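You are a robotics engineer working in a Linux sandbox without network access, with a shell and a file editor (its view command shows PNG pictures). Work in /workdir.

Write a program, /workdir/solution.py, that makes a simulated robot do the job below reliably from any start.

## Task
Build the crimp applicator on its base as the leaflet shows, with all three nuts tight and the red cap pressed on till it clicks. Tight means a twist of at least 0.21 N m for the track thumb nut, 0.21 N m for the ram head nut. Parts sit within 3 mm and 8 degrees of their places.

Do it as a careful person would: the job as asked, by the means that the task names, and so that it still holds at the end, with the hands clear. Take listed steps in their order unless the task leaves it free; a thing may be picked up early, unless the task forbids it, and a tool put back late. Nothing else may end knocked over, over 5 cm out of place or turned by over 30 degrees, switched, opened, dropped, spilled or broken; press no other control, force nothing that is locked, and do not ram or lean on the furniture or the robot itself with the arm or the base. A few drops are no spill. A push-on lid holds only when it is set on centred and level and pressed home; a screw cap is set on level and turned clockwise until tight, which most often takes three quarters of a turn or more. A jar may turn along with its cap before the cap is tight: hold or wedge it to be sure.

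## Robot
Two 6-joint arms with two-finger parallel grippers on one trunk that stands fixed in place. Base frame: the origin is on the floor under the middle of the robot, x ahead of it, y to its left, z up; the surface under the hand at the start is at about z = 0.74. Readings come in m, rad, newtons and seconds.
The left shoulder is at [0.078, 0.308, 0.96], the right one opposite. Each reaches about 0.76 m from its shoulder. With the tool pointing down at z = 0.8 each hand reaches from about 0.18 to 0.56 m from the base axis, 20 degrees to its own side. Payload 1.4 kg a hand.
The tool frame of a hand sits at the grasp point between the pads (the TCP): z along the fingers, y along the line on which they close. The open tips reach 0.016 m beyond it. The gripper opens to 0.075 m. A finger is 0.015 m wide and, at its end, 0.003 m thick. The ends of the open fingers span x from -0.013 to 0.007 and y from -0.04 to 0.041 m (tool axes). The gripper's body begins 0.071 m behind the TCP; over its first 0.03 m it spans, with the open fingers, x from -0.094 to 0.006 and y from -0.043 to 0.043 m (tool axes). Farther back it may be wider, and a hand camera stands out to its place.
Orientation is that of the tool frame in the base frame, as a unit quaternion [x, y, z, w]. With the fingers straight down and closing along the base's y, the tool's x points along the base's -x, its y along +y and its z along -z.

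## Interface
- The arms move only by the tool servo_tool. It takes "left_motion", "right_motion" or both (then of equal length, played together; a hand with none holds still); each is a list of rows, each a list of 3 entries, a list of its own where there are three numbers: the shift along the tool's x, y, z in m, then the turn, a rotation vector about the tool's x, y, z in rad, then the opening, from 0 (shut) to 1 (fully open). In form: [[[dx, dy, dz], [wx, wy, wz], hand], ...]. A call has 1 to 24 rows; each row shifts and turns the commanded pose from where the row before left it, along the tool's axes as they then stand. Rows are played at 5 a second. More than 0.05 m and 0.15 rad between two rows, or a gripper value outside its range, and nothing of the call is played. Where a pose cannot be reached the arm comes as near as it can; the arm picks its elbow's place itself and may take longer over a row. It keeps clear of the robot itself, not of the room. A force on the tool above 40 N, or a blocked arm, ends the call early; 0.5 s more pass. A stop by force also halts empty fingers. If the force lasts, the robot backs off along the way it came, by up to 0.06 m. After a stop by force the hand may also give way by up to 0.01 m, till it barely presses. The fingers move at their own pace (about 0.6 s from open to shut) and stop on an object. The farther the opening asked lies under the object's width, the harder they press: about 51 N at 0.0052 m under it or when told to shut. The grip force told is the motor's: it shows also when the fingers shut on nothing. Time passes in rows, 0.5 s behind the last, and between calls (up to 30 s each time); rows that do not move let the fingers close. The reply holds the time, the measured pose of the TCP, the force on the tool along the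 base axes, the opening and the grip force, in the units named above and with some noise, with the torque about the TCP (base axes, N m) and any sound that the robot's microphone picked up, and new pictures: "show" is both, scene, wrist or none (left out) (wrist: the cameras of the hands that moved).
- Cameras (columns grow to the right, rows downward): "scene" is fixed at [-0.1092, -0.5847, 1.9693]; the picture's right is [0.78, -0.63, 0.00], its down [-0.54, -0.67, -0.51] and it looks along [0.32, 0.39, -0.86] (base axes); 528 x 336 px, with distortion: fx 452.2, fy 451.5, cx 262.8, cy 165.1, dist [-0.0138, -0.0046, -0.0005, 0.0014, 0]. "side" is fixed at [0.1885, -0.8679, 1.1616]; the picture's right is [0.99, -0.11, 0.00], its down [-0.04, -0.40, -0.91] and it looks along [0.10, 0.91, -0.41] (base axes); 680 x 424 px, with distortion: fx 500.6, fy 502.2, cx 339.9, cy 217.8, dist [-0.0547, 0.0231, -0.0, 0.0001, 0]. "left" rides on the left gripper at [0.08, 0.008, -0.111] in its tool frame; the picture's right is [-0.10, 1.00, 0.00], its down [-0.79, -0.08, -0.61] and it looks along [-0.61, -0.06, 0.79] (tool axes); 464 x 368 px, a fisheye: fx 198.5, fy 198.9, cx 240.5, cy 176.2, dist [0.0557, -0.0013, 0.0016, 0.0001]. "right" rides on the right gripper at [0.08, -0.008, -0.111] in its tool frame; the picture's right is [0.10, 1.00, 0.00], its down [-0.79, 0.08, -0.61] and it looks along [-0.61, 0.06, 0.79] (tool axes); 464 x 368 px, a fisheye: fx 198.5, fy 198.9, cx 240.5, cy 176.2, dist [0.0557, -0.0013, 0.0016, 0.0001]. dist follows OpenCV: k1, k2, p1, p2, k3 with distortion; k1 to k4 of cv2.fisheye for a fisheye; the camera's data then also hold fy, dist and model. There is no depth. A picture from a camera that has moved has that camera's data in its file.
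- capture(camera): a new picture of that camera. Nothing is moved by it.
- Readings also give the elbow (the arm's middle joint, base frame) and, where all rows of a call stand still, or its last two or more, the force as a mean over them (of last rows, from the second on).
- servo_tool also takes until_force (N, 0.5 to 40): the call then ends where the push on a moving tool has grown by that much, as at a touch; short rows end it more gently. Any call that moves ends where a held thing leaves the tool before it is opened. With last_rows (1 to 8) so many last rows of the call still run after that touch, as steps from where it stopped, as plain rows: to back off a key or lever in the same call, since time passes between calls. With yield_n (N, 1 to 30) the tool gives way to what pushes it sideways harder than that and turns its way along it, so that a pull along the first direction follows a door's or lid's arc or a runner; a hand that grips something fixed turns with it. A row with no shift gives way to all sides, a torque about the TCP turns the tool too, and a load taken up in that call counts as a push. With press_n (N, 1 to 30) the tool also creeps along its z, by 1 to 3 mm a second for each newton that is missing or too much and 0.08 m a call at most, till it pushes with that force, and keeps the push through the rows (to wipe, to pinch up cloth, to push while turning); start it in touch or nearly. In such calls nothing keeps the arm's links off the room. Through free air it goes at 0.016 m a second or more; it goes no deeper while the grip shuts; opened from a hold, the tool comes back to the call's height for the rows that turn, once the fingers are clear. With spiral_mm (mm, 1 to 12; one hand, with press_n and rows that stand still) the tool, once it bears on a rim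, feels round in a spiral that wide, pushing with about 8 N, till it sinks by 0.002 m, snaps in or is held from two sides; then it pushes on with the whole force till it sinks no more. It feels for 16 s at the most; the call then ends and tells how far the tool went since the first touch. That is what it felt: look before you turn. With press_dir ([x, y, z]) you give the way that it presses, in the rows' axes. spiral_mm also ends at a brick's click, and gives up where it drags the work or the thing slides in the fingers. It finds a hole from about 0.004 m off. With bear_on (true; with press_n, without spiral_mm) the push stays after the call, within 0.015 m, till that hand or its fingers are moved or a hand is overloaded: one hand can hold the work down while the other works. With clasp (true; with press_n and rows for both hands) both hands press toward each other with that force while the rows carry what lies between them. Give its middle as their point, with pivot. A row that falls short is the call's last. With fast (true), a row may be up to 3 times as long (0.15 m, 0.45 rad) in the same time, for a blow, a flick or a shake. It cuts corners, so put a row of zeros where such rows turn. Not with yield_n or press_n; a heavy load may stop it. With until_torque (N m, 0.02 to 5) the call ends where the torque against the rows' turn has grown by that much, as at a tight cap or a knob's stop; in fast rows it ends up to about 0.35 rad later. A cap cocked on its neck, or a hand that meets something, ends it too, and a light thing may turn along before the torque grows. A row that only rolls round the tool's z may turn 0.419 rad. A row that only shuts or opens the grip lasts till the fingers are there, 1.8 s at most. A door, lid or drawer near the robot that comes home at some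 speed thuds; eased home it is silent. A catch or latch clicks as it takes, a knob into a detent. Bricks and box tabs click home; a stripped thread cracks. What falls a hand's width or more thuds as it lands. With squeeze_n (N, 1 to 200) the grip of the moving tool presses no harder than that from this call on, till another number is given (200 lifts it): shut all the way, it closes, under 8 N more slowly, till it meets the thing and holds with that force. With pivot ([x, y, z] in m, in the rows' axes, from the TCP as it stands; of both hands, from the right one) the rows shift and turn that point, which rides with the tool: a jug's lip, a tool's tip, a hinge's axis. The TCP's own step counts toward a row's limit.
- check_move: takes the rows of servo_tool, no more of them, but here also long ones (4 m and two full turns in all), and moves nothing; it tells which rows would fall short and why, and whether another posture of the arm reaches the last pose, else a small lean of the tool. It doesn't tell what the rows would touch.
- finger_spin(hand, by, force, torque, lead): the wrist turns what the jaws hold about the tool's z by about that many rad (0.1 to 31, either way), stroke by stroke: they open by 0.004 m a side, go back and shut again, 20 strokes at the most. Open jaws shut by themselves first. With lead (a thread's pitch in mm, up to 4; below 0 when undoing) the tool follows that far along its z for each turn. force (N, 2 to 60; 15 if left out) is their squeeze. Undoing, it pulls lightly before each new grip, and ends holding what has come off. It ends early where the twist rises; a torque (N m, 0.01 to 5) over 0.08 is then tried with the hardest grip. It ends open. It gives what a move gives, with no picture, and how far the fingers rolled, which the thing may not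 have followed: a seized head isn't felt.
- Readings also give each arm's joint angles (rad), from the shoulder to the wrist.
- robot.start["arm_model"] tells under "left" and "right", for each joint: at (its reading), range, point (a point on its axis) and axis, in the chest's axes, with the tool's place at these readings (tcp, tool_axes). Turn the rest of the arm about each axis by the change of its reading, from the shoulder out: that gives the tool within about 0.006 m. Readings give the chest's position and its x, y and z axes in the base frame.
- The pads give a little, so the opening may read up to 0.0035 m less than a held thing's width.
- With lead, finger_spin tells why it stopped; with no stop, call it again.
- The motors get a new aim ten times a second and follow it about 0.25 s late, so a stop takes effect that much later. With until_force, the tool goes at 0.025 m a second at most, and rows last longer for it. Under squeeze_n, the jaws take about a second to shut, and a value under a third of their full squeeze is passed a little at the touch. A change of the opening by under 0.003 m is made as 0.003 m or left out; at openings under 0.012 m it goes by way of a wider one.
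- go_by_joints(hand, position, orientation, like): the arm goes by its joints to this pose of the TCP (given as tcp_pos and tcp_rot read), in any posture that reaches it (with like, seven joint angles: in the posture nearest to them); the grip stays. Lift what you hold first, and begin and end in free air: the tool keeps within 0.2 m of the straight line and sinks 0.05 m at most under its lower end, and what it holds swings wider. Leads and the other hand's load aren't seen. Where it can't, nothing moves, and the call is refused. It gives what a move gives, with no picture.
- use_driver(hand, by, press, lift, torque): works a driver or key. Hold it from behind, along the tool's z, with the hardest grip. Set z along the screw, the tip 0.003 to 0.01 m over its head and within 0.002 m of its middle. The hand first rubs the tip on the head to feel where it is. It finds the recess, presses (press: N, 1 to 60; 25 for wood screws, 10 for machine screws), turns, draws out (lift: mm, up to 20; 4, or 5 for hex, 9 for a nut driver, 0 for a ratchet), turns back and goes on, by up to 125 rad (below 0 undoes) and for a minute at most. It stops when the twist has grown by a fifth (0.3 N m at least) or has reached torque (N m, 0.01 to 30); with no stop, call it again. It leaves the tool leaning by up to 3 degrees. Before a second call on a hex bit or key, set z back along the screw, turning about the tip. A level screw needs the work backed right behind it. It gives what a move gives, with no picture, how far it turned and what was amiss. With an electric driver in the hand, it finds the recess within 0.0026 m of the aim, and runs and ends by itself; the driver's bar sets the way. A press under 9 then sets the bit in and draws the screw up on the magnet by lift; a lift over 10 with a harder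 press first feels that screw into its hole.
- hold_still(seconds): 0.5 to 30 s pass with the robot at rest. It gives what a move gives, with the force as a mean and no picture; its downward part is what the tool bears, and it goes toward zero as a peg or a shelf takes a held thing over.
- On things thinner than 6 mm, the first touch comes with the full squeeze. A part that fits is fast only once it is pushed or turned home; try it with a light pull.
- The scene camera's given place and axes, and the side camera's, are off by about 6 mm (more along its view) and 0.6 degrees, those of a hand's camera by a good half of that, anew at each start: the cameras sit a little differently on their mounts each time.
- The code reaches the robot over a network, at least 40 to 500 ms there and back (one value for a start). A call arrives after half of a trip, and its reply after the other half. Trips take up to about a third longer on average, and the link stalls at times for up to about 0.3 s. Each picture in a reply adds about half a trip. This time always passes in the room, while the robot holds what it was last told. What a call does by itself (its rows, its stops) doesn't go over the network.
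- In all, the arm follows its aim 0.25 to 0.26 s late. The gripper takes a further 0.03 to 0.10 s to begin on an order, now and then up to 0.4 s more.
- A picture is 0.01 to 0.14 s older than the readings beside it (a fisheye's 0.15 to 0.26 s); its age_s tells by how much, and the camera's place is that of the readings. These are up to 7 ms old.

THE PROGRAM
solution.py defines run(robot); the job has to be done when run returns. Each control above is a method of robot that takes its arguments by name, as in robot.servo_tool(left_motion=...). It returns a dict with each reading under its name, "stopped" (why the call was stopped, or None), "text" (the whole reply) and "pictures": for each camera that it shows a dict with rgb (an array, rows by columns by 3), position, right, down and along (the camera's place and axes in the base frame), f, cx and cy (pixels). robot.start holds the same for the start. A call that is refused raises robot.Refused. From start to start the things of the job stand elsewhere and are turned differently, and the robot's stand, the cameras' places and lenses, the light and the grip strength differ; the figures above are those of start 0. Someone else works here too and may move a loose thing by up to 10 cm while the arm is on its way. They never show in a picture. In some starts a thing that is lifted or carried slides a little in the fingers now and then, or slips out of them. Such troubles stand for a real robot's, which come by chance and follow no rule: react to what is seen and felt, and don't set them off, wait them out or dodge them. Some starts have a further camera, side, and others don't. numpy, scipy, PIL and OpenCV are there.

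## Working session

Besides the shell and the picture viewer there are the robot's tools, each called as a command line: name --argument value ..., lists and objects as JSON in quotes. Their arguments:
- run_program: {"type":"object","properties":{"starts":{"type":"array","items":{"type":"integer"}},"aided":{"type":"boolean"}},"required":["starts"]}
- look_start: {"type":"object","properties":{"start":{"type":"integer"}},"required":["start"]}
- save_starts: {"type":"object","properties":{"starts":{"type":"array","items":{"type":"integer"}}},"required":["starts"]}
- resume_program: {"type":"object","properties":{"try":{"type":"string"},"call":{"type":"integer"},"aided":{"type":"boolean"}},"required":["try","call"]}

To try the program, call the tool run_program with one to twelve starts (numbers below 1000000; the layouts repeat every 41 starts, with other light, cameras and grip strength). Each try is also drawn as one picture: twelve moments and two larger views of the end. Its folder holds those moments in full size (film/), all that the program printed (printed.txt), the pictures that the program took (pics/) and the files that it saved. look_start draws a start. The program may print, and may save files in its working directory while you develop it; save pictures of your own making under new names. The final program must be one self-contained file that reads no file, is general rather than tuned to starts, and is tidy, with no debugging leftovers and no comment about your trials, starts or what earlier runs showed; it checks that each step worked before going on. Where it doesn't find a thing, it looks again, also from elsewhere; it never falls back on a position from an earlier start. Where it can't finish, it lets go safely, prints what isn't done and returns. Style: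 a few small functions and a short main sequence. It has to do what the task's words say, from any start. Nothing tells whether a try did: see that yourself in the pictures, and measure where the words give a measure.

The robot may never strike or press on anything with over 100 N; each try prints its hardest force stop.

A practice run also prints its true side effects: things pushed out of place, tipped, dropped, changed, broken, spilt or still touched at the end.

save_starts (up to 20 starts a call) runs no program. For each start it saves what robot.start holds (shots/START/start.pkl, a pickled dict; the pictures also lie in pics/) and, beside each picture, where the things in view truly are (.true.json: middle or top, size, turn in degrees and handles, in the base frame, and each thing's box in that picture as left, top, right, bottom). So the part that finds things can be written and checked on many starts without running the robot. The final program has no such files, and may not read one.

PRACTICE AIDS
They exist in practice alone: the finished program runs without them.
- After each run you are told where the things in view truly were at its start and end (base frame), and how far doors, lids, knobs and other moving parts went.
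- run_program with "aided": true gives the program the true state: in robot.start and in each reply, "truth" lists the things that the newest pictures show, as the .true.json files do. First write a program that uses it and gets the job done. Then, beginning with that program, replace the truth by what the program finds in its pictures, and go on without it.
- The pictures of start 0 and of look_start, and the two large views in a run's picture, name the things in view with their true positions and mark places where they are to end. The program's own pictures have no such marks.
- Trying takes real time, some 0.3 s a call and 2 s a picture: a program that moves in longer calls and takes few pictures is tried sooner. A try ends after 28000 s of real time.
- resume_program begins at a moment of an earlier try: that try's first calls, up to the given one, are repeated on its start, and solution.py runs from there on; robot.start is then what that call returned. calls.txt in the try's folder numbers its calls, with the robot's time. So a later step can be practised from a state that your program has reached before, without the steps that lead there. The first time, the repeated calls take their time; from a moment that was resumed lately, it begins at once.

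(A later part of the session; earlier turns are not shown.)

```bash
cd /workdir && cat src/h_finding.py src/i_planning.py
```

```text
# ---------------------------------------------------------------- finding the boards and the loose parts

SURVEY_ERROR = spread(1.2, 0.4)
CELL = np.array([1.6, 1.6, 3.0]) * MM
# Colours beside the boards', as logarithms of red to green, blue to green and green; and how far they stray.
SHADES = np.array([(1, -1, 0), (0, -1, 1), (0, 1, 0)], np.float32).T
TABLE_SHADE = np.array([-0.09, 0.07, -0.24])
COLOURS = {"gold": ((0.19, -0.8, -0.1), (0.1, 0.35, 0.8)), "orange": ((0.44, -0.48, -0.4), (0.15, 0.2, 0.7)),
           "red": ((0.95, 0.05, -0.9), (0.35, 0.18, 0.7)), "black": ((0.02, 0, -1.1), (0.07, 0.07, 0.42)),
           "silver": ((-0.013, 0.04, 0), (0.03, 0.022, 0.55))}


def find_board(views, board, usual, others):
    low, high = usual[:2, 3] - 0.27, usual[:2, 3] + 0.27
    fits = [fit(board, guess, views, spread((8, 8, 0.1), (0.05, 0.05, 3)), others, WIDE, view_error=SURVEY_ERROR)
            for guess in patches(views, board, (1, 0, 0), low, high)[:3]]
    return max(fits, key=lambda found: found.support)


def floor_heights(bench, points):
    """How high over the table the boards and the base's plate are under these points."""
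    heights = np.zeros(points.shape[:-1])
    for shape, at in bench.floor()[1:] + [(BASE, bench.base)]:
        inside = (np.abs(carry(inverse(at), points)[..., :2]) < shape.bounds[1, :2]).all(-1)
        heights[inside] = shape.corners[0][:, 2].max()
    return heights


class Evidence:
    """A view with, for each pixel, how far it sees and how like each of the colours it is."""

    def __init__(self, bench, view, screens):
        self.view, self.depths = view, view.depths(screens)
        shades = np.log(cv2.GaussianBlur(view.image, (0, 0), 0.7) + 3) @ SHADES
        shades -= self.colour_cast(bench, shades)
        self.colours = np.dstack([np.exp(-0.5 * norm((shades - mean) / stray) ** 3) for mean, stray in COLOURS.values()])

    def colour_cast(self, bench, shades):
        spots = carry(bench.first_base, np.mgrid[-0.21:0.15:0.008, -0.44:0.44:0.008, 0:1].reshape(3, -1).T)
        heights = floor_heights(bench, spots)
        pixels, weights = self.weigh((spots + heights[:, None] * UP)[None])
        seen = (weights[0] > 0.2 * weights.max()) & (heights < 10 * MM)
        return np.median(sample(shades, pixels)[0][seen] - (heights[seen, None] == 0) * TABLE_SHADE, 0) if seen.any() else 0

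    def weigh(self, points):
        pixels, distances = self.view.project(points), norm(points - self.view.eye)
        return pixels, (sample(self.depths, pixels) > distances) * np.minimum(0.3 / distances, 1.3) ** 3


class Volume:
    """What the views agree on at each point of a box over the table: colours and level edges."""

    def __init__(self, bench, evidence, low, high):
        self.low = low
        grid = low + np.moveaxis(np.indices(np.ceil((high - low) / CELL).astype(int)), 0, -1) * CELL
        self.spots, self.size = grid[:, :, 0], np.array(grid.shape[:3])
        self.floor = TABLE_Z + floor_heights(bench, self.spots)
        edges, weights = np.zeros(self.size, np.complex64), np.full(self.size, 0.5, np.float32)
        colours = np.zeros((*self.size, len(COLOURS)), np.float32)
        for each, layer in itertools.product(evidence, range(self.size[2])):
            ends = np.clip((each.view.eye - low + [[-0.3], [0.3]]) / CELL, 0, self.size).astype(int)
            window = slice(*ends[:, 0]), slice(*ends[:, 1]), layer
            if grid[window].size:
                pixels, weight = each.weigh(grid[window])
                weight, flat = cv2.erode(weight, np.ones((3, 3))), sample(each.view.image, pixels)
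                slopes = (cv2.Sobel(flat, -1, 0, 1) + 1j * cv2.Sobel(flat, -1, 1, 0)) / 8
                strength = norm(slopes) + 1e-3
                edges[window] -= weight * (slopes ** 2).sum(-1) / (strength * (strength + 12))
                colours[window] += weight[..., None] * sample(each.colours, pixels)
                weights[window] += weight
        edges /= weights
        self.edges = edges - gaussian_filter(edges, (3, 3, 0))
        self.colours = dict(zip(COLOURS, np.moveaxis(colours / weights[..., None], -1, 0).copy()))

    def read(self, values, points):
        cells = np.clip(((points - self.low) / CELL + 0.5).astype(np.int32), 0, self.size - 1)
        return values[tuple(np.moveaxis(cells, -1, 0)[:values.ndim])]

    def merits(self, look, poses):
        """How well each pose explains the pictures: the colour inside the part but not round it, and its edges."""
        poses = poses.astype(np.float32)
        ways = look.tangents @ (poses[:, 0, :3] + 1j * poses[:, 1, :3]).T
        edges = (self.read(self.edges, carry(poses, look.edges)) * ways.T.conj() ** 2).real.mean(1)
        return self.read(self.colours[look.colour], carry(poses, look.points)) @ look.signs + 1.5 * edges

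    def dropped(self, look, poses):
        """The poses, lowered or raised till the part touches what is under it."""
        feet = carry(poses, look.feet)
        return raised(poses, (self.read(self.floor, feet) - feet[..., 2]).max(1))


@dataclass
class Look:
    """How a part shows from above, as points in its own frame."""
    colour: str
    points: np.ndarray  # just inside and just outside it
    signs: np.ndarray
    edges: np.ndarray
    tangents: np.ndarray
    feet: np.ndarray


@lru_cache(None)
def look_of(kind, rest):
    """The look of a part that lies in one of its ways, or, with None, of what stands out of its holder."""
    shape, rng = kind.shape, np.random.default_rng(0)
    up = (UPRIGHT if rest is None else kind.rests[rest])[2, :3]
    bottom, sky = (shape.vertices @ up).min(), shape.bounds.mean(0) + up
    low, high = (0.45 * shape.bounds[1, 2], 1) if rest is None else (bottom + 2 * MM, bottom + 45 * MM)
    points = rng.uniform(shape.bounds[0] - 5 * MM, shape.bounds[1] + 5 * MM, (20000, 3))
    points = points[(points @ up > low) & (points @ up < high)]
    depths = np.min([(points @ planes[:, :3].T + planes[:, 3]).max(1) for planes, colour in zip(shape.planes, shape.colours) if colour], 0)
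    inside = points[(depths < -0.7 * MM) & (depths > -3 * MM)][:70]
    outside = points[(depths > 2 * MM) & (depths < 4.5 * MM) & ~hidden(sky, points, shape.planes)][:80]
    edges, tangents = shape.outline(sky)
    shown = ~hidden(sky, edges, shape.planes) & (np.abs(tangents @ up) < 0.7) & (edges @ up > low) & (edges @ up < high)
    shown = rng.permutation(np.flatnonzero(shown))[:70]
    feet = shape.probes[np.argsort(shape.probes @ up)[:len(shape.probes) // 2]]
    signs = np.r_[np.full(len(inside), 1 / len(inside)), np.full(len(outside), -1 / len(outside))]
    arrays = np.vstack([inside, outside]), signs, edges[shown], tangents[shown], feet[::1 + len(feet) // 60]
    return Look(shape.colours[0], *[array.astype(np.float32) for array in arrays])


def rough_poses(volume, kind, rest, allowed, count):
    """The best level poses of a part that lies so, well apart from each other."""
    look, lying, stride = look_of(kind, rest), kind.resting(np.zeros(3), kind.rests[rest]), 1 + int(kind.size / 0.035)
    inside = carry(lying, look.points[look.signs > 0])
    heart = inside[norm(inside - inside.mean(0)).argmin()] * [1, 1, 0]
    spots = volume.spots[::stride, ::stride][(allowed & (volume.colours[look.colour][:, :, :12].max(2) > 0.35))[::stride, ::stride]]
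    merits, poses = [], []
    for yaw in [0] if kind.is_round and abs(lying[2, 2]) > 0.9 else np.arange(0, 360, 22.5 / stride ** 0.8) * DEG:
        level = pose(spots) @ turn("z", yaw) @ pose(-heart) @ lying
        poses.append(raised(level, volume.read(volume.floor, kind.centre(level)) - TABLE_Z))
        merits.append(volume.merits(look, poses[-1]))
    poses, chosen = np.vstack(poses)[np.argsort(-np.concatenate(merits))], []
    marks = kind.centre(poses) if kind.size < 0.07 else carry(poses, kind.shape.bounds).reshape(-1, 6) / 2
    while len(poses) and len(chosen) < count:
        chosen.append(poses[0])
        apart = norm(marks - marks[0]) > 12 * MM
        poses, marks = poses[apart], marks[apart]
    return chosen


def polished(volume, kind, rest, at):
    """The merit of the best pose round about, in which the part may also lean, and that pose."""
    look, rng, middle = look_of(kind, rest), np.random.default_rng(0), pose(kind.shape.bounds.mean(0))
    doubt = spread((2.5, 2.5, 0), np.array([1, 1, 0.7]) * min(18, 1.0 / kind.size))
    steps = rng.normal(size=(500, 6)) * doubt
    for number in range(5):
        steps[30::3, 3:5] = 0
        leaning = nudged(nudged(at @ middle, steps * [1, 1, 1, 0, 0, 1]), steps * [0, 0, 0, 1, 1, 0])
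        poses = volume.dropped(look, leaning @ inverse(middle))
        merits = volume.merits(look, poses)
        best = np.argsort(15 * kind.centre(poses)[:, 2] - merits)[:25]
        steps = np.tile(steps[best], (12, 1))
        steps[25:] += rng.normal(size=(275, 6)) * doubt * 0.5 ** (1 + number / 2)
    return merits[best[0]], poses[best[0]]


def candidates(bench, evidence, volume, kind, allowed, count):
    """Merits and poses in which the views may show a part of this kind."""
    found = [polished(volume, kind, rest, at) for rest in range(len(kind.rests))
             for at in rough_poses(volume, kind, rest, allowed, count)]
    home = bench.boards[1] @ HOMES[kind] if kind in HOMES else None
    if home is not None and volume.read(allowed, kind.centre(home)):
        corners = carry(home, kind.shape.vertices)
        tall = Volume(bench, evidence, corners.min(0) - 15 * MM, corners.max(0) + 15 * MM)
        about = nudged(home, np.random.default_rng(0).normal(size=(200, 6)) * spread((1.5, 1.5, 0.5), 0.5))
        found.append((tall.merits(look_of(kind, None), about).max() + 0.15, home))
    return found


def hypotheses(bench, views, parts, radius, count):
    """Merits, kinds and poses for the parts, within the radius of where they were last thought to be."""
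    screens = bench.applicator() + [(HOLDERS, bench.boards[1])] + bench.lying(parts)
    evidence = [Evidence(bench, view, screens) for view in views]
    centres, margin = np.array([part.centre for part in parts]), radius + max(part.kind.size for part in parts) / 2 + 8 * MM
    table = bench.first_base[:3, 3] + [(-0.29, -0.64, 0), (0.2, 0.62, 0.054)]
    volume = Volume(bench, evidence, np.maximum(centres.min(0) - margin - UP, table[0]), np.minimum(centres.max(0) + margin + UP, table[1]))
    local, found = carry(inverse(bench.first_base), volume.spots), []
    for kind in dict.fromkeys(part.kind for part in parts):
        near = np.any([norm((volume.spots - part.centre)[..., :2]) < radius + kind.size / 8 for part in parts if part.kind is kind], 0)
        allowed = near & (local[..., 0] > -0.258) & (local[..., 0] < 0.165) & (local[..., 1] > -0.53)
        for merit, at in candidates(bench, evidence, volume, kind, allowed, count):
            others = [thing for thing in screens if thing[0] is not HOLDERS or not bench.at_home(kind, at)]
            if merit > 0.25 and not any(clash((kind.shape, at), thing) for thing in others):
                found.append((merit, kind, at))
    return sorted(found, key=lambda each: -each[0])


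def clash(first, second):
    """Whether much of one thing would be inside the other, or just over or under it."""
    for (shape, at), (other, other_at) in ((first, second), (second, first)):
        points = carry(at, shape.filling)
        depths = [other.distances(carry(inverse(other_at), points + lift * MM * UP)) for lift in ((0,) if other is BASE else (-7, 0, 7))]
        if np.mean(np.min(depths, 0) < -0.5 * MM) > 0.25:
            return True
    return False


def locate(bench, views, parts, radius):
    """Gives the parts the places that together explain the views best, and their merits; 0 where there is none."""
    found = hypotheses(bench, views, parts, radius, 5) if parts else []
    for part in parts:
        part.merit = 0
    if not found:
        return
    merits, kinds, poses = zip(*found)
    rows = [[each is kind for each in kinds] for kind in set(kinds)]
    limits = [sum(part.kind is kind for part in parts) for kind in set(kinds)]
    for i, j in itertools.combinations(range(len(found)), 2):
        near = norm(kinds[i].centre(poses[i]) - kinds[j].centre(poses[j])) < (kinds[i].size + kinds[j].size) / 2
        if near and clash((kinds[i].shape, poses[i]), (kinds[j].shape, poses[j])):
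            rows.append(np.isin(np.arange(len(found)), (i, j)))
            limits.append(1)
    worths = np.array([merit ** 2 * kind.size ** 0.5 * 0.3 ** bench.times_missed(kind, at) for merit, kind, at in found])
    chosen = milp(-worths, integrality=np.ones(len(found)), bounds=(0, 1), constraints=(np.array(rows, float), 0, limits)).x > 0.5
    for merit, kind, at in itertools.compress(found, chosen):
        part = min((part for part in parts if part.kind is kind and not part.merit), key=lambda part: norm(part.centre - kind.centre(at)))
        part.at, part.merit = at, merit


# ---------------------------------------------------------------- choosing grasps, and where to set a part down between them

TILTS = np.arange(48) * 7.5 * DEG
DEPTHS, DEPTH_COSTS = np.array([1.5, 3.5, 6.0]) * MM, np.array([1.6, 0.5, 0.0])
BACK_OFF = np.array([0, 8, 18, 32]) * MM
TAKING_SLACK, LEAVING_SLACK = 10 * MM, 5 * MM
REGRASP_COST = 4.0


@lru_cache(None)
def grasps(kind):
    """The hand's poses on a part, their widths and costs; grasps that differ only in tilt follow each other."""
    hands, widths, costs = [], [], []
    for point, axis, width, own in kind.pinches:
        sides = [0] if len(kind.alike) > 1 and kind is not LEVER else [0, np.pi]
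        for side, (depth, cost) in itertools.product(sides, zip(DEPTHS, DEPTH_COSTS)):
            frame = pose(np.array(point) * MM) @ turn("z", side + {"x": np.pi / 2, "y": 0}[axis]) @ FINGERS_DOWN
            poses = frame @ turn("y", TILTS) @ shift(z=depth - FINGER_TIP)
            cuts = clearance(hand_with_camera(round(width) + 8), poses, [(kind.shape, np.eye(4))]) < 2.4 * MM
            hands.append(poses)
            widths.append(np.full(len(poses), width * MM))
            costs.append(np.where(cuts, np.inf, cost + own))
    return np.vstack(hands), np.concatenate(widths), np.concatenate(costs)


def posture_costs(arm, hands, lift):
    """How awkward it is for the arm to hold its hand like this, and higher by the lift; inf where it can't."""
    room = np.minimum(joint_room(arm.joints_for(hands)), joint_room(arm.joints_for(raised(hands, lift))) + 0.02)
    lean = np.arccos(np.clip(-hands[:, 2, 2], -1, 1))
    return np.where(room > 0.04, 0.1 / np.maximum(room, 0.04) + (lean / (35 * DEG)) ** 2, np.inf)


def squeeze_costs(hands, width, floor, things, lift):
    """How cramped it is for the hand to come and go there; inf where it does not fit."""
    shape = hand_with_camera(round(width / MM))
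    costs = np.where(clearance(shape, hands, floor[1:], 4 * MM) > 0.7 * MM, 0.0, np.inf)
    beside = np.full(len(hands), 9 * MM)
    for moved in [hands @ shift(z=-way) for way in BACK_OFF] + [raised(hands, lift * share) for share in (0.3, 1)]:
        some = np.flatnonzero(np.isfinite(costs) & (beside > -1.5 * MM))
        beside[some] = np.minimum(beside[some], clearance(shape, moved[some], things, 9 * MM))
    return np.where(beside > -1.5 * MM, costs + ((9 * MM - beside) / (4 * MM)) ** 2.5, np.inf)


def above(level, kind, at, slack):
    """For each grasp and each of the part's like poses: whether the hand points down and stays over the level."""
    holds, widths, own = grasps(kind)
    hands = at @ kind.alike @ holds[:, None]
    fine = np.isfinite(own)[:, None] & (hands[..., 2, 2] < -0.2)
    for width in np.unique(widths):
        some = fine & (widths == width)[:, None]
        heights = hands[some][:, 2, :3] @ hand_with_camera(round((width + slack) / MM)).vertices.T
        fine[some] = heights.min(1) + hands[some][:, 2, 3] > level + 0.7 * MM
    return fine


class Station:
    """A pose of a part, and what it costs each arm to hold it there by each grasp in each of its like poses."""

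    def __init__(self, bench, kind, at, things, slack, lift, fine=None):
        self.bench, self.kind, self.at, self.things, self.slack, self.lift = bench, kind, at, things, slack, lift
        self.rows = np.argwhere(above(TABLE_Z, kind, at, slack) if fine is None else fine)
        self.hands = at @ kind.alike[self.rows[:, 1]] @ grasps(kind)[0][self.rows[:, 0]]
        self.postures = np.array([posture_costs(arm, self.hands, lift) for arm in bench.arms])
        self.squeezes, self.checked = np.zeros(len(self.rows)), np.zeros(len(grasps(kind)[0]), bool)
        self.update()

    def update(self):
        self.costs = np.full((2, len(self.checked), len(self.kind.alike)), np.inf, np.float32)
        self.costs[:, self.rows[:, 0], self.rows[:, 1]] = self.postures + self.squeezes
        self.least = self.costs.min(2)

    def check(self, grasp):
        """Adds what the things round about cost to this grasp and its neighbours in tilt. Tells if that was news."""
        if self.checked[grasp]:
            return False
        family = np.arange(len(self.checked)) // 12 == grasp // 12
        some = family[self.rows[:, 0]] & np.isfinite(self.postures).any(0)
        width = grasps(self.kind)[1][grasp] + self.slack
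        self.squeezes[some] = squeeze_costs(self.hands[some], width, self.bench.floor(), self.things, self.lift)
        self.checked |= family
        self.update()
        return True

    def best(self):
        """The arm and the grasp that suit this pose best."""
        while True:
            arm, grasp = np.unravel_index((self.least + grasps(self.kind)[2]).argmin(), self.least.shape)
            if not np.isfinite(self.least[arm, grasp]):
                raise Trouble(f"no hand gets at the {self.kind.name}")
            if not self.check(grasp):
                return arm, grasp

    def like(self, arm, grasp):
        return self.kind.alike[self.costs[arm, grasp].argmin()]


def free_spots(bench, part):
    """Level places with room round them: the best in the middle, on the left and on the right."""
    front = bench.first_base[0, 3] - 0.21
    spots = np.array([(x, y, TABLE_Z) for x in np.arange(front + 0.05, 0.5, 0.015) for y in np.arange(-0.42, 0.43, 0.015)])
    size = norm(np.ptp(part.shape.bounds, axis=0)) / 2
    level = np.ones(len(spots), bool)
    for board, at in bench.floor()[1:]:
        outside = (np.abs(carry(inverse(at), spots)[:, :2]) - board.bounds[1, :2]).max(1)
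        spots[outside < 0, 2] += BOARD_TOP * MM
        level &= np.abs(outside) > size + 12 * MM
    probes = np.vstack([carry(at, shape.probes) for shape, at in bench.things(part)[1:]])
    room = cKDTree(probes[probes[:, 2] < TABLE_Z + 0.08, :2]).query(spots[:, :2])[0] - size
    spots, room = spots[level & (room > 12 * MM)], room[level & (room > 12 * MM)]
    wishes = [(0.33, 0.0), (0.38, 0.23), (0.38, -0.23), (0.46, 0.33), (0.46, -0.33)]
    best = {(0.4 * norm(spots[:, :2] - wish) - np.minimum(room, 0.06)).argmin() for wish in wishes if len(spots)}
    return spots[sorted(best)]


def stopovers(bench, part):
    """The poses in which the part may be set down."""
    kind, things, stations = part.kind, bench.things(part), []
    for rest in kind.rests:
        level = abs(rest[2, 2]) > 0.9
        if kind.is_round and not level and len(kind.alike) > len(ROUND):
            continue
        yaws = ROUND[:1] if kind.is_round and level else ROUND[:12] if level and kind.alike is HALVES else ROUND
        fine = above(0, kind, kind.resting(np.zeros(3), rest), TAKING_SLACK)
        for spot, yaw in itertools.product(free_spots(bench, part), yaws):
            stations.append(Station(bench, kind, kind.resting(spot, yaw @ rest), things, TAKING_SLACK, 30 * MM, fine))
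    return stations


@dataclass
class Move:
    """An arm takes a part by the hold and brings it to its seat with a spin, or else to a stopover."""
    arm: Arm
    hold: np.ndarray
    width: float
    cost: float
    spin: np.ndarray
    stopover: np.ndarray = None


def cheapest_chain(stations, own):
    """The cheapest legs (from, to, arm, grasp) from the first station to the second, and their cost."""
    least = np.array([station.least for station in stations]).reshape(len(stations), -1)
    to_go, legs = np.full(len(stations), np.inf), {}
    to_go[1] = 0
    for _ in range(4 if len(stations) > 2 else 1):
        arrivals = least + to_go[:, None]
        arrivals[0], arrivals[2:] = np.inf, arrivals[2:] + REGRASP_COST
        totals = least + arrivals.min(0) + np.tile(own, 2)
        for start in np.flatnonzero(totals.min(1) < to_go - 1e-6):
            best = totals[start].argmin()
            legs[start], to_go[start] = (start, arrivals[:, best].argmin(), *divmod(best, len(own))), totals[start, best]
    chain = [legs[0]] if 0 in legs else []
    while chain and chain[-1][1] != 1:
        chain.append(legs[chain[-1][1]])
    return chain, to_go[0]


def plan(bench, part, step, whim=0):
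    """The first move of the best way to get the part to its place; the more whim, the likelier another way."""
    kind, things = part.kind, bench.things(part)
    holds, widths, own = grasps(kind)
    own = own + whim * np.repeat(bench.dice.uniform(size=len(own) // 4), 4)
    part.at = kind.squared(part.at)
    stations = [Station(bench, kind, part.at, things, TAKING_SLACK, bench.lift(part)),
                Station(bench, kind, raised(bench.base @ step.seat, 2 * MM), things, LEAVING_SLACK, step.descent)]
    while True:
        chain, cost = cheapest_chain(stations, own)
        if any([stations[end].check(grasp) for *ends, _, grasp in chain for end in ends]):
            continue
        if len(stations) > 2 or cost < REGRASP_COST + 3 or not (more := stopovers(bench, part)):
            break
        stations += more
    if not chain:
        raise Trouble(f"no grasp takes the {kind.name} to its place")
    note("plan", kind.name, "%.1f" % cost, [(bench.arms[a].side, g // 144, g // 48 % 3, (g % 48 * 7.5 + 180) % 360 - 180, stations[e].at[:3, 3].round(2).tolist(), stations[e].at[2, :3].round(1).tolist()) for _, e, a, g in np.array(chain).tolist()])
    _, end, arm, grasp = chain[0]
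    like = stations[0].like(arm, grasp)
    spin = stations[end].like(arm, grasp) @ inverse(like)
    return Move(bench.arms[arm], like @ holds[grasp], widths[grasp], cost, spin, None if end == 1 else stations[end].at @ spin)


def handiest(bench, arm, poses, slack, lift):
    """The number of the pose to which the arm can best bring the part as it holds it, or None."""
    hands = poses @ inverse(arm.load.in_hand)
    costs = posture_costs(arm, hands, lift)
    costs[carry(hands, hand_with_camera(round((arm.width + slack) / MM)).vertices)[..., 2].min(1) < TABLE_Z - MM] = np.inf
    some = np.argsort(costs)[:min(np.isfinite(costs).sum(), 60)]
    costs = costs[some] + squeeze_costs(hands[some], arm.width + slack, bench.floor()[:1], bench.things(), lift)
    return some[costs.argmin()] if np.isfinite(costs).any() else None
```

```bash
cd /workdir && cat src/j_looking.py src/l_handling.py
```

```text
# ---------------------------------------------------------------- taking a closer look

@lru_cache(None)
def lookouts(sign):
    """Many poses of the hand over the table, from which to choose where to look from."""
    low, high = (0.2, -0.62, 0.79, -2.6, -1.4, -0.4), (0.64, 0.62, 1.0, 2.6, 0.4, 0.4)
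    x, y, z, yaw, pitch, roll = np.random.default_rng(0).uniform(low, high, (200000, 6)).T
    hands = shift(x, y, z) @ turn("z", yaw) @ turn("y", pitch) @ turn("x", roll) @ FINGERS_DOWN
    hands = hands[joint_room(backward(sign, hands)) > 0.1]
    rooms = [clearance(hand_with_camera(75), batch, [(TABLE, shift(z=TABLE_Z)), (TRUNK, np.eye(4))], 0.03)
             for batch in np.array_split(hands, 40)]
    return hands[np.concatenate(rooms) >= 0.03]


def vantage(arm, bench, target, eyes=(), without=None, size=15 * MM):
    """A posture from which the camera sees the target from near by, and from another side than the given eyes."""
    hands, other = lookouts(arm.sign), bench.other(arm)
    wrists, other_wrist = (poses[..., 1, :] @ inverse(WRIST_TO_TCP)[:, 3] for poses in (hands, other.hand))
    rays = target - hands[:, :3] @ arm.mount[:, 3]
    ahead = np.sum(unit(rays) * (hands[:, :3, :3] @ arm.mount[:3, 2]), 1)
    costs = norm(rays) / 0.03 + 3 * (1 - ahead) + 3 * norm(hands[:, :3, 3] - arm.hand[:3, 3])
    costs += 0.3 * (3 - np.sum(hands[:, :3, :3] * arm.hand[:3, :3], (1, 2))) + 8 * np.maximum(unit(rays)[:, 2] + 0.5, 0)
    for eye in eyes:
        costs += 6 * np.cos(angle_between(rays, target - eye)) ** 2
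    order = np.flatnonzero((ahead > 0.6) & (arm.sign * (other_wrist - wrists) > 0.12))
    order = order[np.argsort(costs[order])]
    points = target + size * np.array([(0, 0, 0), (0.8, 0, 0.5), (-0.8, 0, 0.5), (0, 0.8, 0.5), (0, -0.8, 0.5)])
    obstacles, screens = bench.obstacles(arm), placed_planes(bench.things(without) + other.body()[:1])
    found = []
    for batch in np.split(order[:6000], range(150, min(len(order), 6000), 150)):
        batch = batch[arm.would_see(hands[batch], points).all(1)]
        for things in (obstacles[-3:], obstacles[:-3]):
            batch = batch[clearance(hand_with_camera(75), hands[batch], things, 0.028) >= 0.028]
        found += [(costs[i] + 10 * hidden(target - rays[i], points, screens).mean(), i) for i in batch]
        if len(found) > 60 or (found and len(batch) and min(found)[0] <= costs[batch[-1]]):
            break
    for _, i in sorted(found):
        if joint_room(arm.joints_for(hands[i])) > 0.02:
            return arm.joints_for(hands[i])
    raise Trouble(f"the {arm.side} camera can't get a view")


def look_at(arm, bench, target, eyes=(), without=None, size=15 * MM):
    arm.travel(vantage(arm, bench, target, eyes, without, size), bench.obstacles(arm), OPENING)
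    return arm.look()


def survey_postures(arm, bench, count, views):
    """Postures high over this arm's half of the table, from which the camera best sees what the views have not."""
    xs, ys = np.meshgrid(np.arange(-0.24, 0.16, 0.022), np.arange(-0.03, 0.5 if views else 0.46, 0.022))
    points = carry(bench.first_base, np.c_[xs.ravel(), -arm.sign * ys.ravel(), np.full(xs.size, 0.012)])
    screens = placed_planes([thing for thing in bench.things()[3:] if np.ptp(thing[0].bounds, axis=0)[2] > 0.03])
    hands = lookouts(arm.sign)
    cameras = hands @ arm.mount
    keep = (cameras[:, 2, 2] < -0.7) & (cameras[:, 2, 3] < TABLE_Z + 0.27) & (arm.sign * hands[:, 1, 3] < 0.03)
    keep[keep] = carry(hands[keep], hand_with_camera(75).vertices)[..., 2].min(1) > TABLE_Z + 0.135
    hands = bench.dice.permutation(hands[keep])[:400]
    hands = hands[clearance(hand_with_camera(75), hands, bench.obstacles(arm), 0.02) >= 0.02]
    hands = hands[joint_room(arm.joints_for(hands)) > 0.03]
    hands = np.concatenate([[view.at @ inverse(arm.mount) for view in views], hands]) if views else hands
    eyes = (hands @ arm.mount)[:, :3, 3]
    shown = np.array([arm.would_see(hand[None], points)[0] & ~hidden(eye, points, screens, -4 * MM) for hand, eye in zip(hands, eyes)])
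    worth = shown * np.minimum((0.2 / norm(points - eyes[:, None])) ** 3, 0.5)
    unseen, chosen = np.ones(len(points)), []
    for number in range(len(views) + count):
        chosen.append(number if number < len(views) else (worth @ unseen ** 2).argmax())
        unseen *= 1 - worth[chosen[-1]]
        worth = worth * np.minimum(norm(eyes - eyes[chosen[-1]]) / 0.1, 1)[:, None] if number >= len(views) else worth
    return shortest_tour(arm.joints, list(arm.joints_for(hands[chosen[len(views):]])))


def look_round(bench, arm, count, views):
    """Adds pictures of this arm's half of the table to the views."""
    bench.call_on(arm)
    for number, joints in enumerate(survey_postures(arm, bench, count, views)):
        arm.travel(joints, bench.obstacles(arm) + [(CLUTTER, bench.first_base)] * (number > 0), OPENING)
        views.append(arm.look())


def survey(bench):
    """Finds the boards and all loose parts afresh, and looks again for those that are not clearly seen."""
    sides = [], []
    for side, board in enumerate((LEFT_BOARD, RACK)):
        look_round(bench, bench.arms[side], 7, sides[side])
        found = find_board(sides[side], board, bench.boards[side], bench.applicator())
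        note("board", found.support, mmdeg(gap(found.at, bench.boards[side])))
        bench.boards[side] = found.at
    tall = [part for part in bench.loose if part.kind in (GUARD, WIRE_CRIMPER, INSULATION_CRIMPER)]
    for part in bench.loose:
        part.at, part.merit = bench.boards[1] @ HOMES[part.kind] if part in tall else part.at, 0
    locate(bench, sum(sides, []), tall, 0.02)
    locate(bench, sum(sides, []), [part for part in bench.loose if part.merit < 0.4], 0.34)
    note_parts(bench)
    doubtful = [part for part in bench.loose if part.merit < 0.45 or bench.times_missed(part.kind, part.at)]
    if doubtful:
        for side in (1, 0):
            look_round(bench, bench.arms[side], 4, sides[side])
        locate(bench, sum(sides, []), doubtful, 0.6)
        note_parts(bench, doubtful)
    bench.stale = False


def levelled(bench, kind, at):
    """The nearest pose in which the part lies in one of its ways on the table, a board or the base's plate."""
    ups = products(kind.rests, kind.alike)[:, 2, :3] @ at[:3, :3].T
    up, middle = ups[ups[:, 2].argmax()], pose(kind.centre(at))
    flat = nudged(middle, np.r_[0, 0, 0, unit(np.cross(up, UP)) * angle_between(up, UP)]) @ inverse(middle) @ at
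    return raised(flat, TABLE_Z + floor_heights(bench, kind.centre(flat)[None])[0] - carry(flat, kind.shape.vertices)[:, 2].min())


def recognise(bench, part, views):
    """The fit that the close views bear out best among the part's ways to lie, and whether it is level in that one."""
    kind, choices = part.kind, []
    for merit, _, guess in hypotheses(bench, views, [part], 20 * MM, 2)[:4] + [(0.8 * part.merit, kind, part.at)]:
        if bench.at_home(kind, guess):
            ways = [(guess, spread((2, 2, 0.5), 1.5), True)]
        else:
            ways = [(levelled(bench, kind, guess), spread((3, 3, 0.5), (0.4, 0.4, 8)), True), (guess, spread(3, 8), False)]
        for at, doubt, level in ways:
            found = fit(kind.shape, at, views, doubt, bench.things(part), WIDE, view_error=SURVEY_ERROR)
            choices.append((found.support * found.count / (found.count + 10) * (1 if level else 0.85) + 0.25 * merit, found, level))
    note("  choices", [(round(c[0], 2), round(c[1].support, 2), "L" if c[2] else "f", int(np.arccos(np.clip(c[1].at[2, 2], -1, 1)) / DEG)) for c in sorted(choices, key=lambda c: -c[0])[:5]])
    return max(choices, key=lambda choice: choice[0])[1:]


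def examine(bench, part, attempt):
    """Looks at the part from near by and from two sides, to learn just how it lies."""
    arm, views = bench.arms[int(part.centre[1] < bench.base[1, 3])], []
    bench.call_on(arm)
    for _ in range(2):
        views.append(look_at(arm, bench, part.centre, [view.eye for view in views], part, min(part.kind.size / 2, 0.035)))
    found, level = recognise(bench, part, views)
    moved = norm(part.kind.centre(found.at) - part.centre)
    side = bench.arms.index(arm)
    board = fit((LEFT_BOARD, RACK)[side], bench.boards[side], views, spread((2, 2, 0.1), (0.05, 0.05, 0.7)), bench.applicator() + bench.lying(), view_error=SURVEY_ERROR)
    note("  examined", part.kind.name, "%.2f" % found.support, found.count, "moved %.1f" % (moved / MM), level, "board %.2f" % board.support, board.count, truth_note(bench, arm, part.kind, found.at))
    for view in views:
        show(view, part.shape, found.at)
    if found.support < 0.3 - 0.02 * attempt:
        bench.misses.append((part.kind, part.centre))
        raise Surprise(f"the {part.kind.name} is not where it was")
    part.at, part.level = found.at, level
    if moved > 12 * MM and not attempt:
        raise Surprise(f"the {part.kind.name} has moved")


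# ---------------------------------------------------------------- taking parts and setting them down

STAND_OFF = 32 * MM
FARTHEST_BASE = 0.545


def fit_held(arm, view, others, swing=1.0):
    """Measures where the held part is in the hand; it may have slid or swung between the pads."""
    part, pads = arm.load, arm.hand @ shift(z=FINGER_TIP - 4 * MM)
    at, swing = arm.hand @ part.in_hand, max(swing, 1 if part.kind.size < 0.065 else 3)
    steps = swayed(at, pads, spread((1.5, 0.4, 0.7), (0.7, swing, 0.7)))
    found = best_fit(part.shape, at, [view], steps, others, 3, spread(0.15, 0.05))
    if found.support < 0.42:
        slid = best_fit(part.shape, at, [view], swayed(at, pads, spread((4, 0.5, 3), (1, 7, 1.5))), others, 16, spread(0.15, 0.05))
        note("  slid?", round(found.support, 2), round(slid.support, 2), mmdeg(gap(inverse(arm.hand) @ slid.at, part.in_hand)))
        found = slid if slid.support > 1.25 * found.support + 0.02 else found
    note("  held", round(found.support, 2), found.count, mmdeg(gap(inverse(arm.hand) @ found.at, part.in_hand)))
    part.in_hand = inverse(arm.hand) @ found.at
    return found


def stand_off(bench, arm, hand, width):
    """Brings the hand to where it can go straight on to the pose, and returns the camera's view from there."""
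    bench.call_on(arm)
    joints = arm.joints_for(hand @ shift(z=-STAND_OFF))
    joints = joints if joint_room(joints) > 0 else arm.joints_for(raised(hand, 0.03))
    roomy = (wide for wide in (0.045, 0.032) if wide > width and arm.bulk(joints[None], bench.things(), wide)[0] > 7 * MM)
    arm.travel(joints, bench.obstacles(arm), next(roomy, width))
    return arm.look()


def pinch(arm, goal, width):
    """From the stand-off: goes to the pose and shuts the fingers on something of that width."""
    arm.glide(goal @ shift(z=-0.022), grip=(width + TAKING_SLACK) / OPENING, rest=1)
    for _ in range(3):
        arm.glide(goal, pace=5 * MM, rest=1 + (_ == 0))
        miss = gap(inverse(goal) @ arm.hand, np.eye(4))
        note("   reach", mmdeg(miss), arm.force)
        if norm(miss[:3] * [1, 0.6, 1]) < 1.7 * MM:
            break
    arm.open_to(0, rest=1)
    note("  shut", mmdeg(gap(inverse(goal) @ arm.hand, np.eye(4))), "width %.1f of %.1f" % (arm.width / MM, width / MM))
    if not -3.5 * MM < arm.width - width < 1.5 * MM:
        arm.open_to(max(width, arm.width) + TAKING_SLACK, rest=1)
        back_off(arm)
        raise Trouble("the fingers missed their hold")


def take(bench, part, move, attempt):
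    arm, lift = move.arm, bench.lift(part)
    view = stand_off(bench, arm, part.at @ move.hold, move.width + TAKING_SLACK)
    doubt = spread((2, 2, 1), (0.3, 0.3, 2)) if part.level else spread((2, 2, 1.2), 2.5)
    found = best_fit(part.shape, part.at, [view], swayed(part.at, pose(part.centre), doubt), bench.things(part))
    note("  hover", round(found.support, 2), found.count, mmdeg(gap(found.at, part.at)))
    show(view, part.shape, found.at)
    if found.support < 0.24 - 0.04 * attempt:
        raise Trouble(f"the {part.kind.name} is not under the hand")
    goal = found.at @ move.hold
    pinch(arm, goal, move.width)
    part.in_hand = nudged(np.eye(4), gap(inverse(arm.hand) @ goal, np.eye(4)) * [1, 0, 1, 0, 1, 0]) @ inverse(move.hold)
    bench.loose.remove(part)
    arm.load = part
    view = arm.look()
    fit_held(arm, view, bench.things(), 1 if part.level else 4)
    show(view, part.shape, arm.hand @ part.in_hand)
    start = arm.hand
    arm.glide(raised(start, lift + 6 * MM), pace=8 * MM, free=False, rest=1)
    note("  lifted", mmdeg(gap(arm.hand, start)), arm.force, "w %.1f" % (arm.width / MM))


def back_off(arm):
    try:
        path = arm.straight(arm.hand, arm.hand @ shift(z=-STAND_OFF), 8 * MM)
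    except Trouble:
        path = arm.between(arm.joints, arm.exits(arm.joints)[0], 8 * MM)
    arm.follow(path, free=False, rest=1)


def let_go(arm, slack):
    """Eases off, opens the fingers by the slack and draws them back."""
    arm.send([arm.joints + arm.droop] * 2, [arm.grip, (arm.width + 1 * MM + slack) / OPENING], rest=0)
    arm.read(arm.reply)
    arm.load = None
    back_off(arm)


def set_down(bench, arm, at):
    part = arm.load
    part.at = at
    arm.travel(arm.joints_for(raised(at, bench.lift(part)) @ inverse(part.in_hand)), bench.obstacles(arm))
    view = arm.look()
    fit_held(arm, view, [])
    show(view, part.shape, arm.hand @ part.in_hand)
    goal = at @ inverse(part.in_hand)
    arm.glide(goal, pace=4 * MM, free=False, rest=0)
    arm.bear(arm.joints_for(goal), -2.0 * UP)
    note("  set down", mmdeg(gap(arm.hand, goal)), arm.force)
    part.at = pose(gap(arm.hand, goal)[:3] * [1, 1, 0]) @ at
    bench.loose.append(part)
    let_go(arm, TAKING_SLACK)


def set_aside(bench, arm):
    """Puts the held part on a free spot, or else back where it was."""
    part = arm.load
    poses = products(pose(free_spots(bench, part)), ROUND, part.kind.resting(np.zeros(3), np.array(part.kind.rests)), part.kind.alike[::2])
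    best = handiest(bench, arm, poses, TAKING_SLACK, 30 * MM) if len(poses) else None
    set_down(bench, arm, part.at if best is None else poses[best])


def draw_base_near(bench):
    """Slides the base by its tower to where the hands reach all of it."""
    kind = Kind("base", BASE, UPRIGHT[None], (UPRIGHT,), [((*TOWER, TOWER_TOP - 8), "y", 52, 0)])
    station = Station(bench, kind, bench.base, bench.things(), TAKING_SLACK, 10 * MM)
    side, grasp = station.best()
    arm, hold, width = bench.arms[side], grasps(kind)[0][grasp], grasps(kind)[1][grasp]
    pinch(arm, bench.see_base(stand_off(bench, arm, bench.base @ hold, width + TAKING_SLACK)) @ hold, width)
    start, goal = arm.hand, shift(FARTHEST_BASE - bench.base[0, 3]) @ arm.hand
    for force in (12, 17, 22, 27):
        path = arm.straight(arm.hand, goal, 4 * MM)
        arm.follow(path, free=False, push=arm.strain(path[-1], np.array([-force, 0, 0])))
        note("  drawn", mmdeg(gap(arm.hand, start)), arm.force)
        if arm.hand[0, 3] < goal[0, 3] + 3 * MM:
            break
    bench.base = on_table(arm.hand @ inverse(start) @ bench.base)
    let_go(arm, TAKING_SLACK)
    bench.find_base(arm)
```

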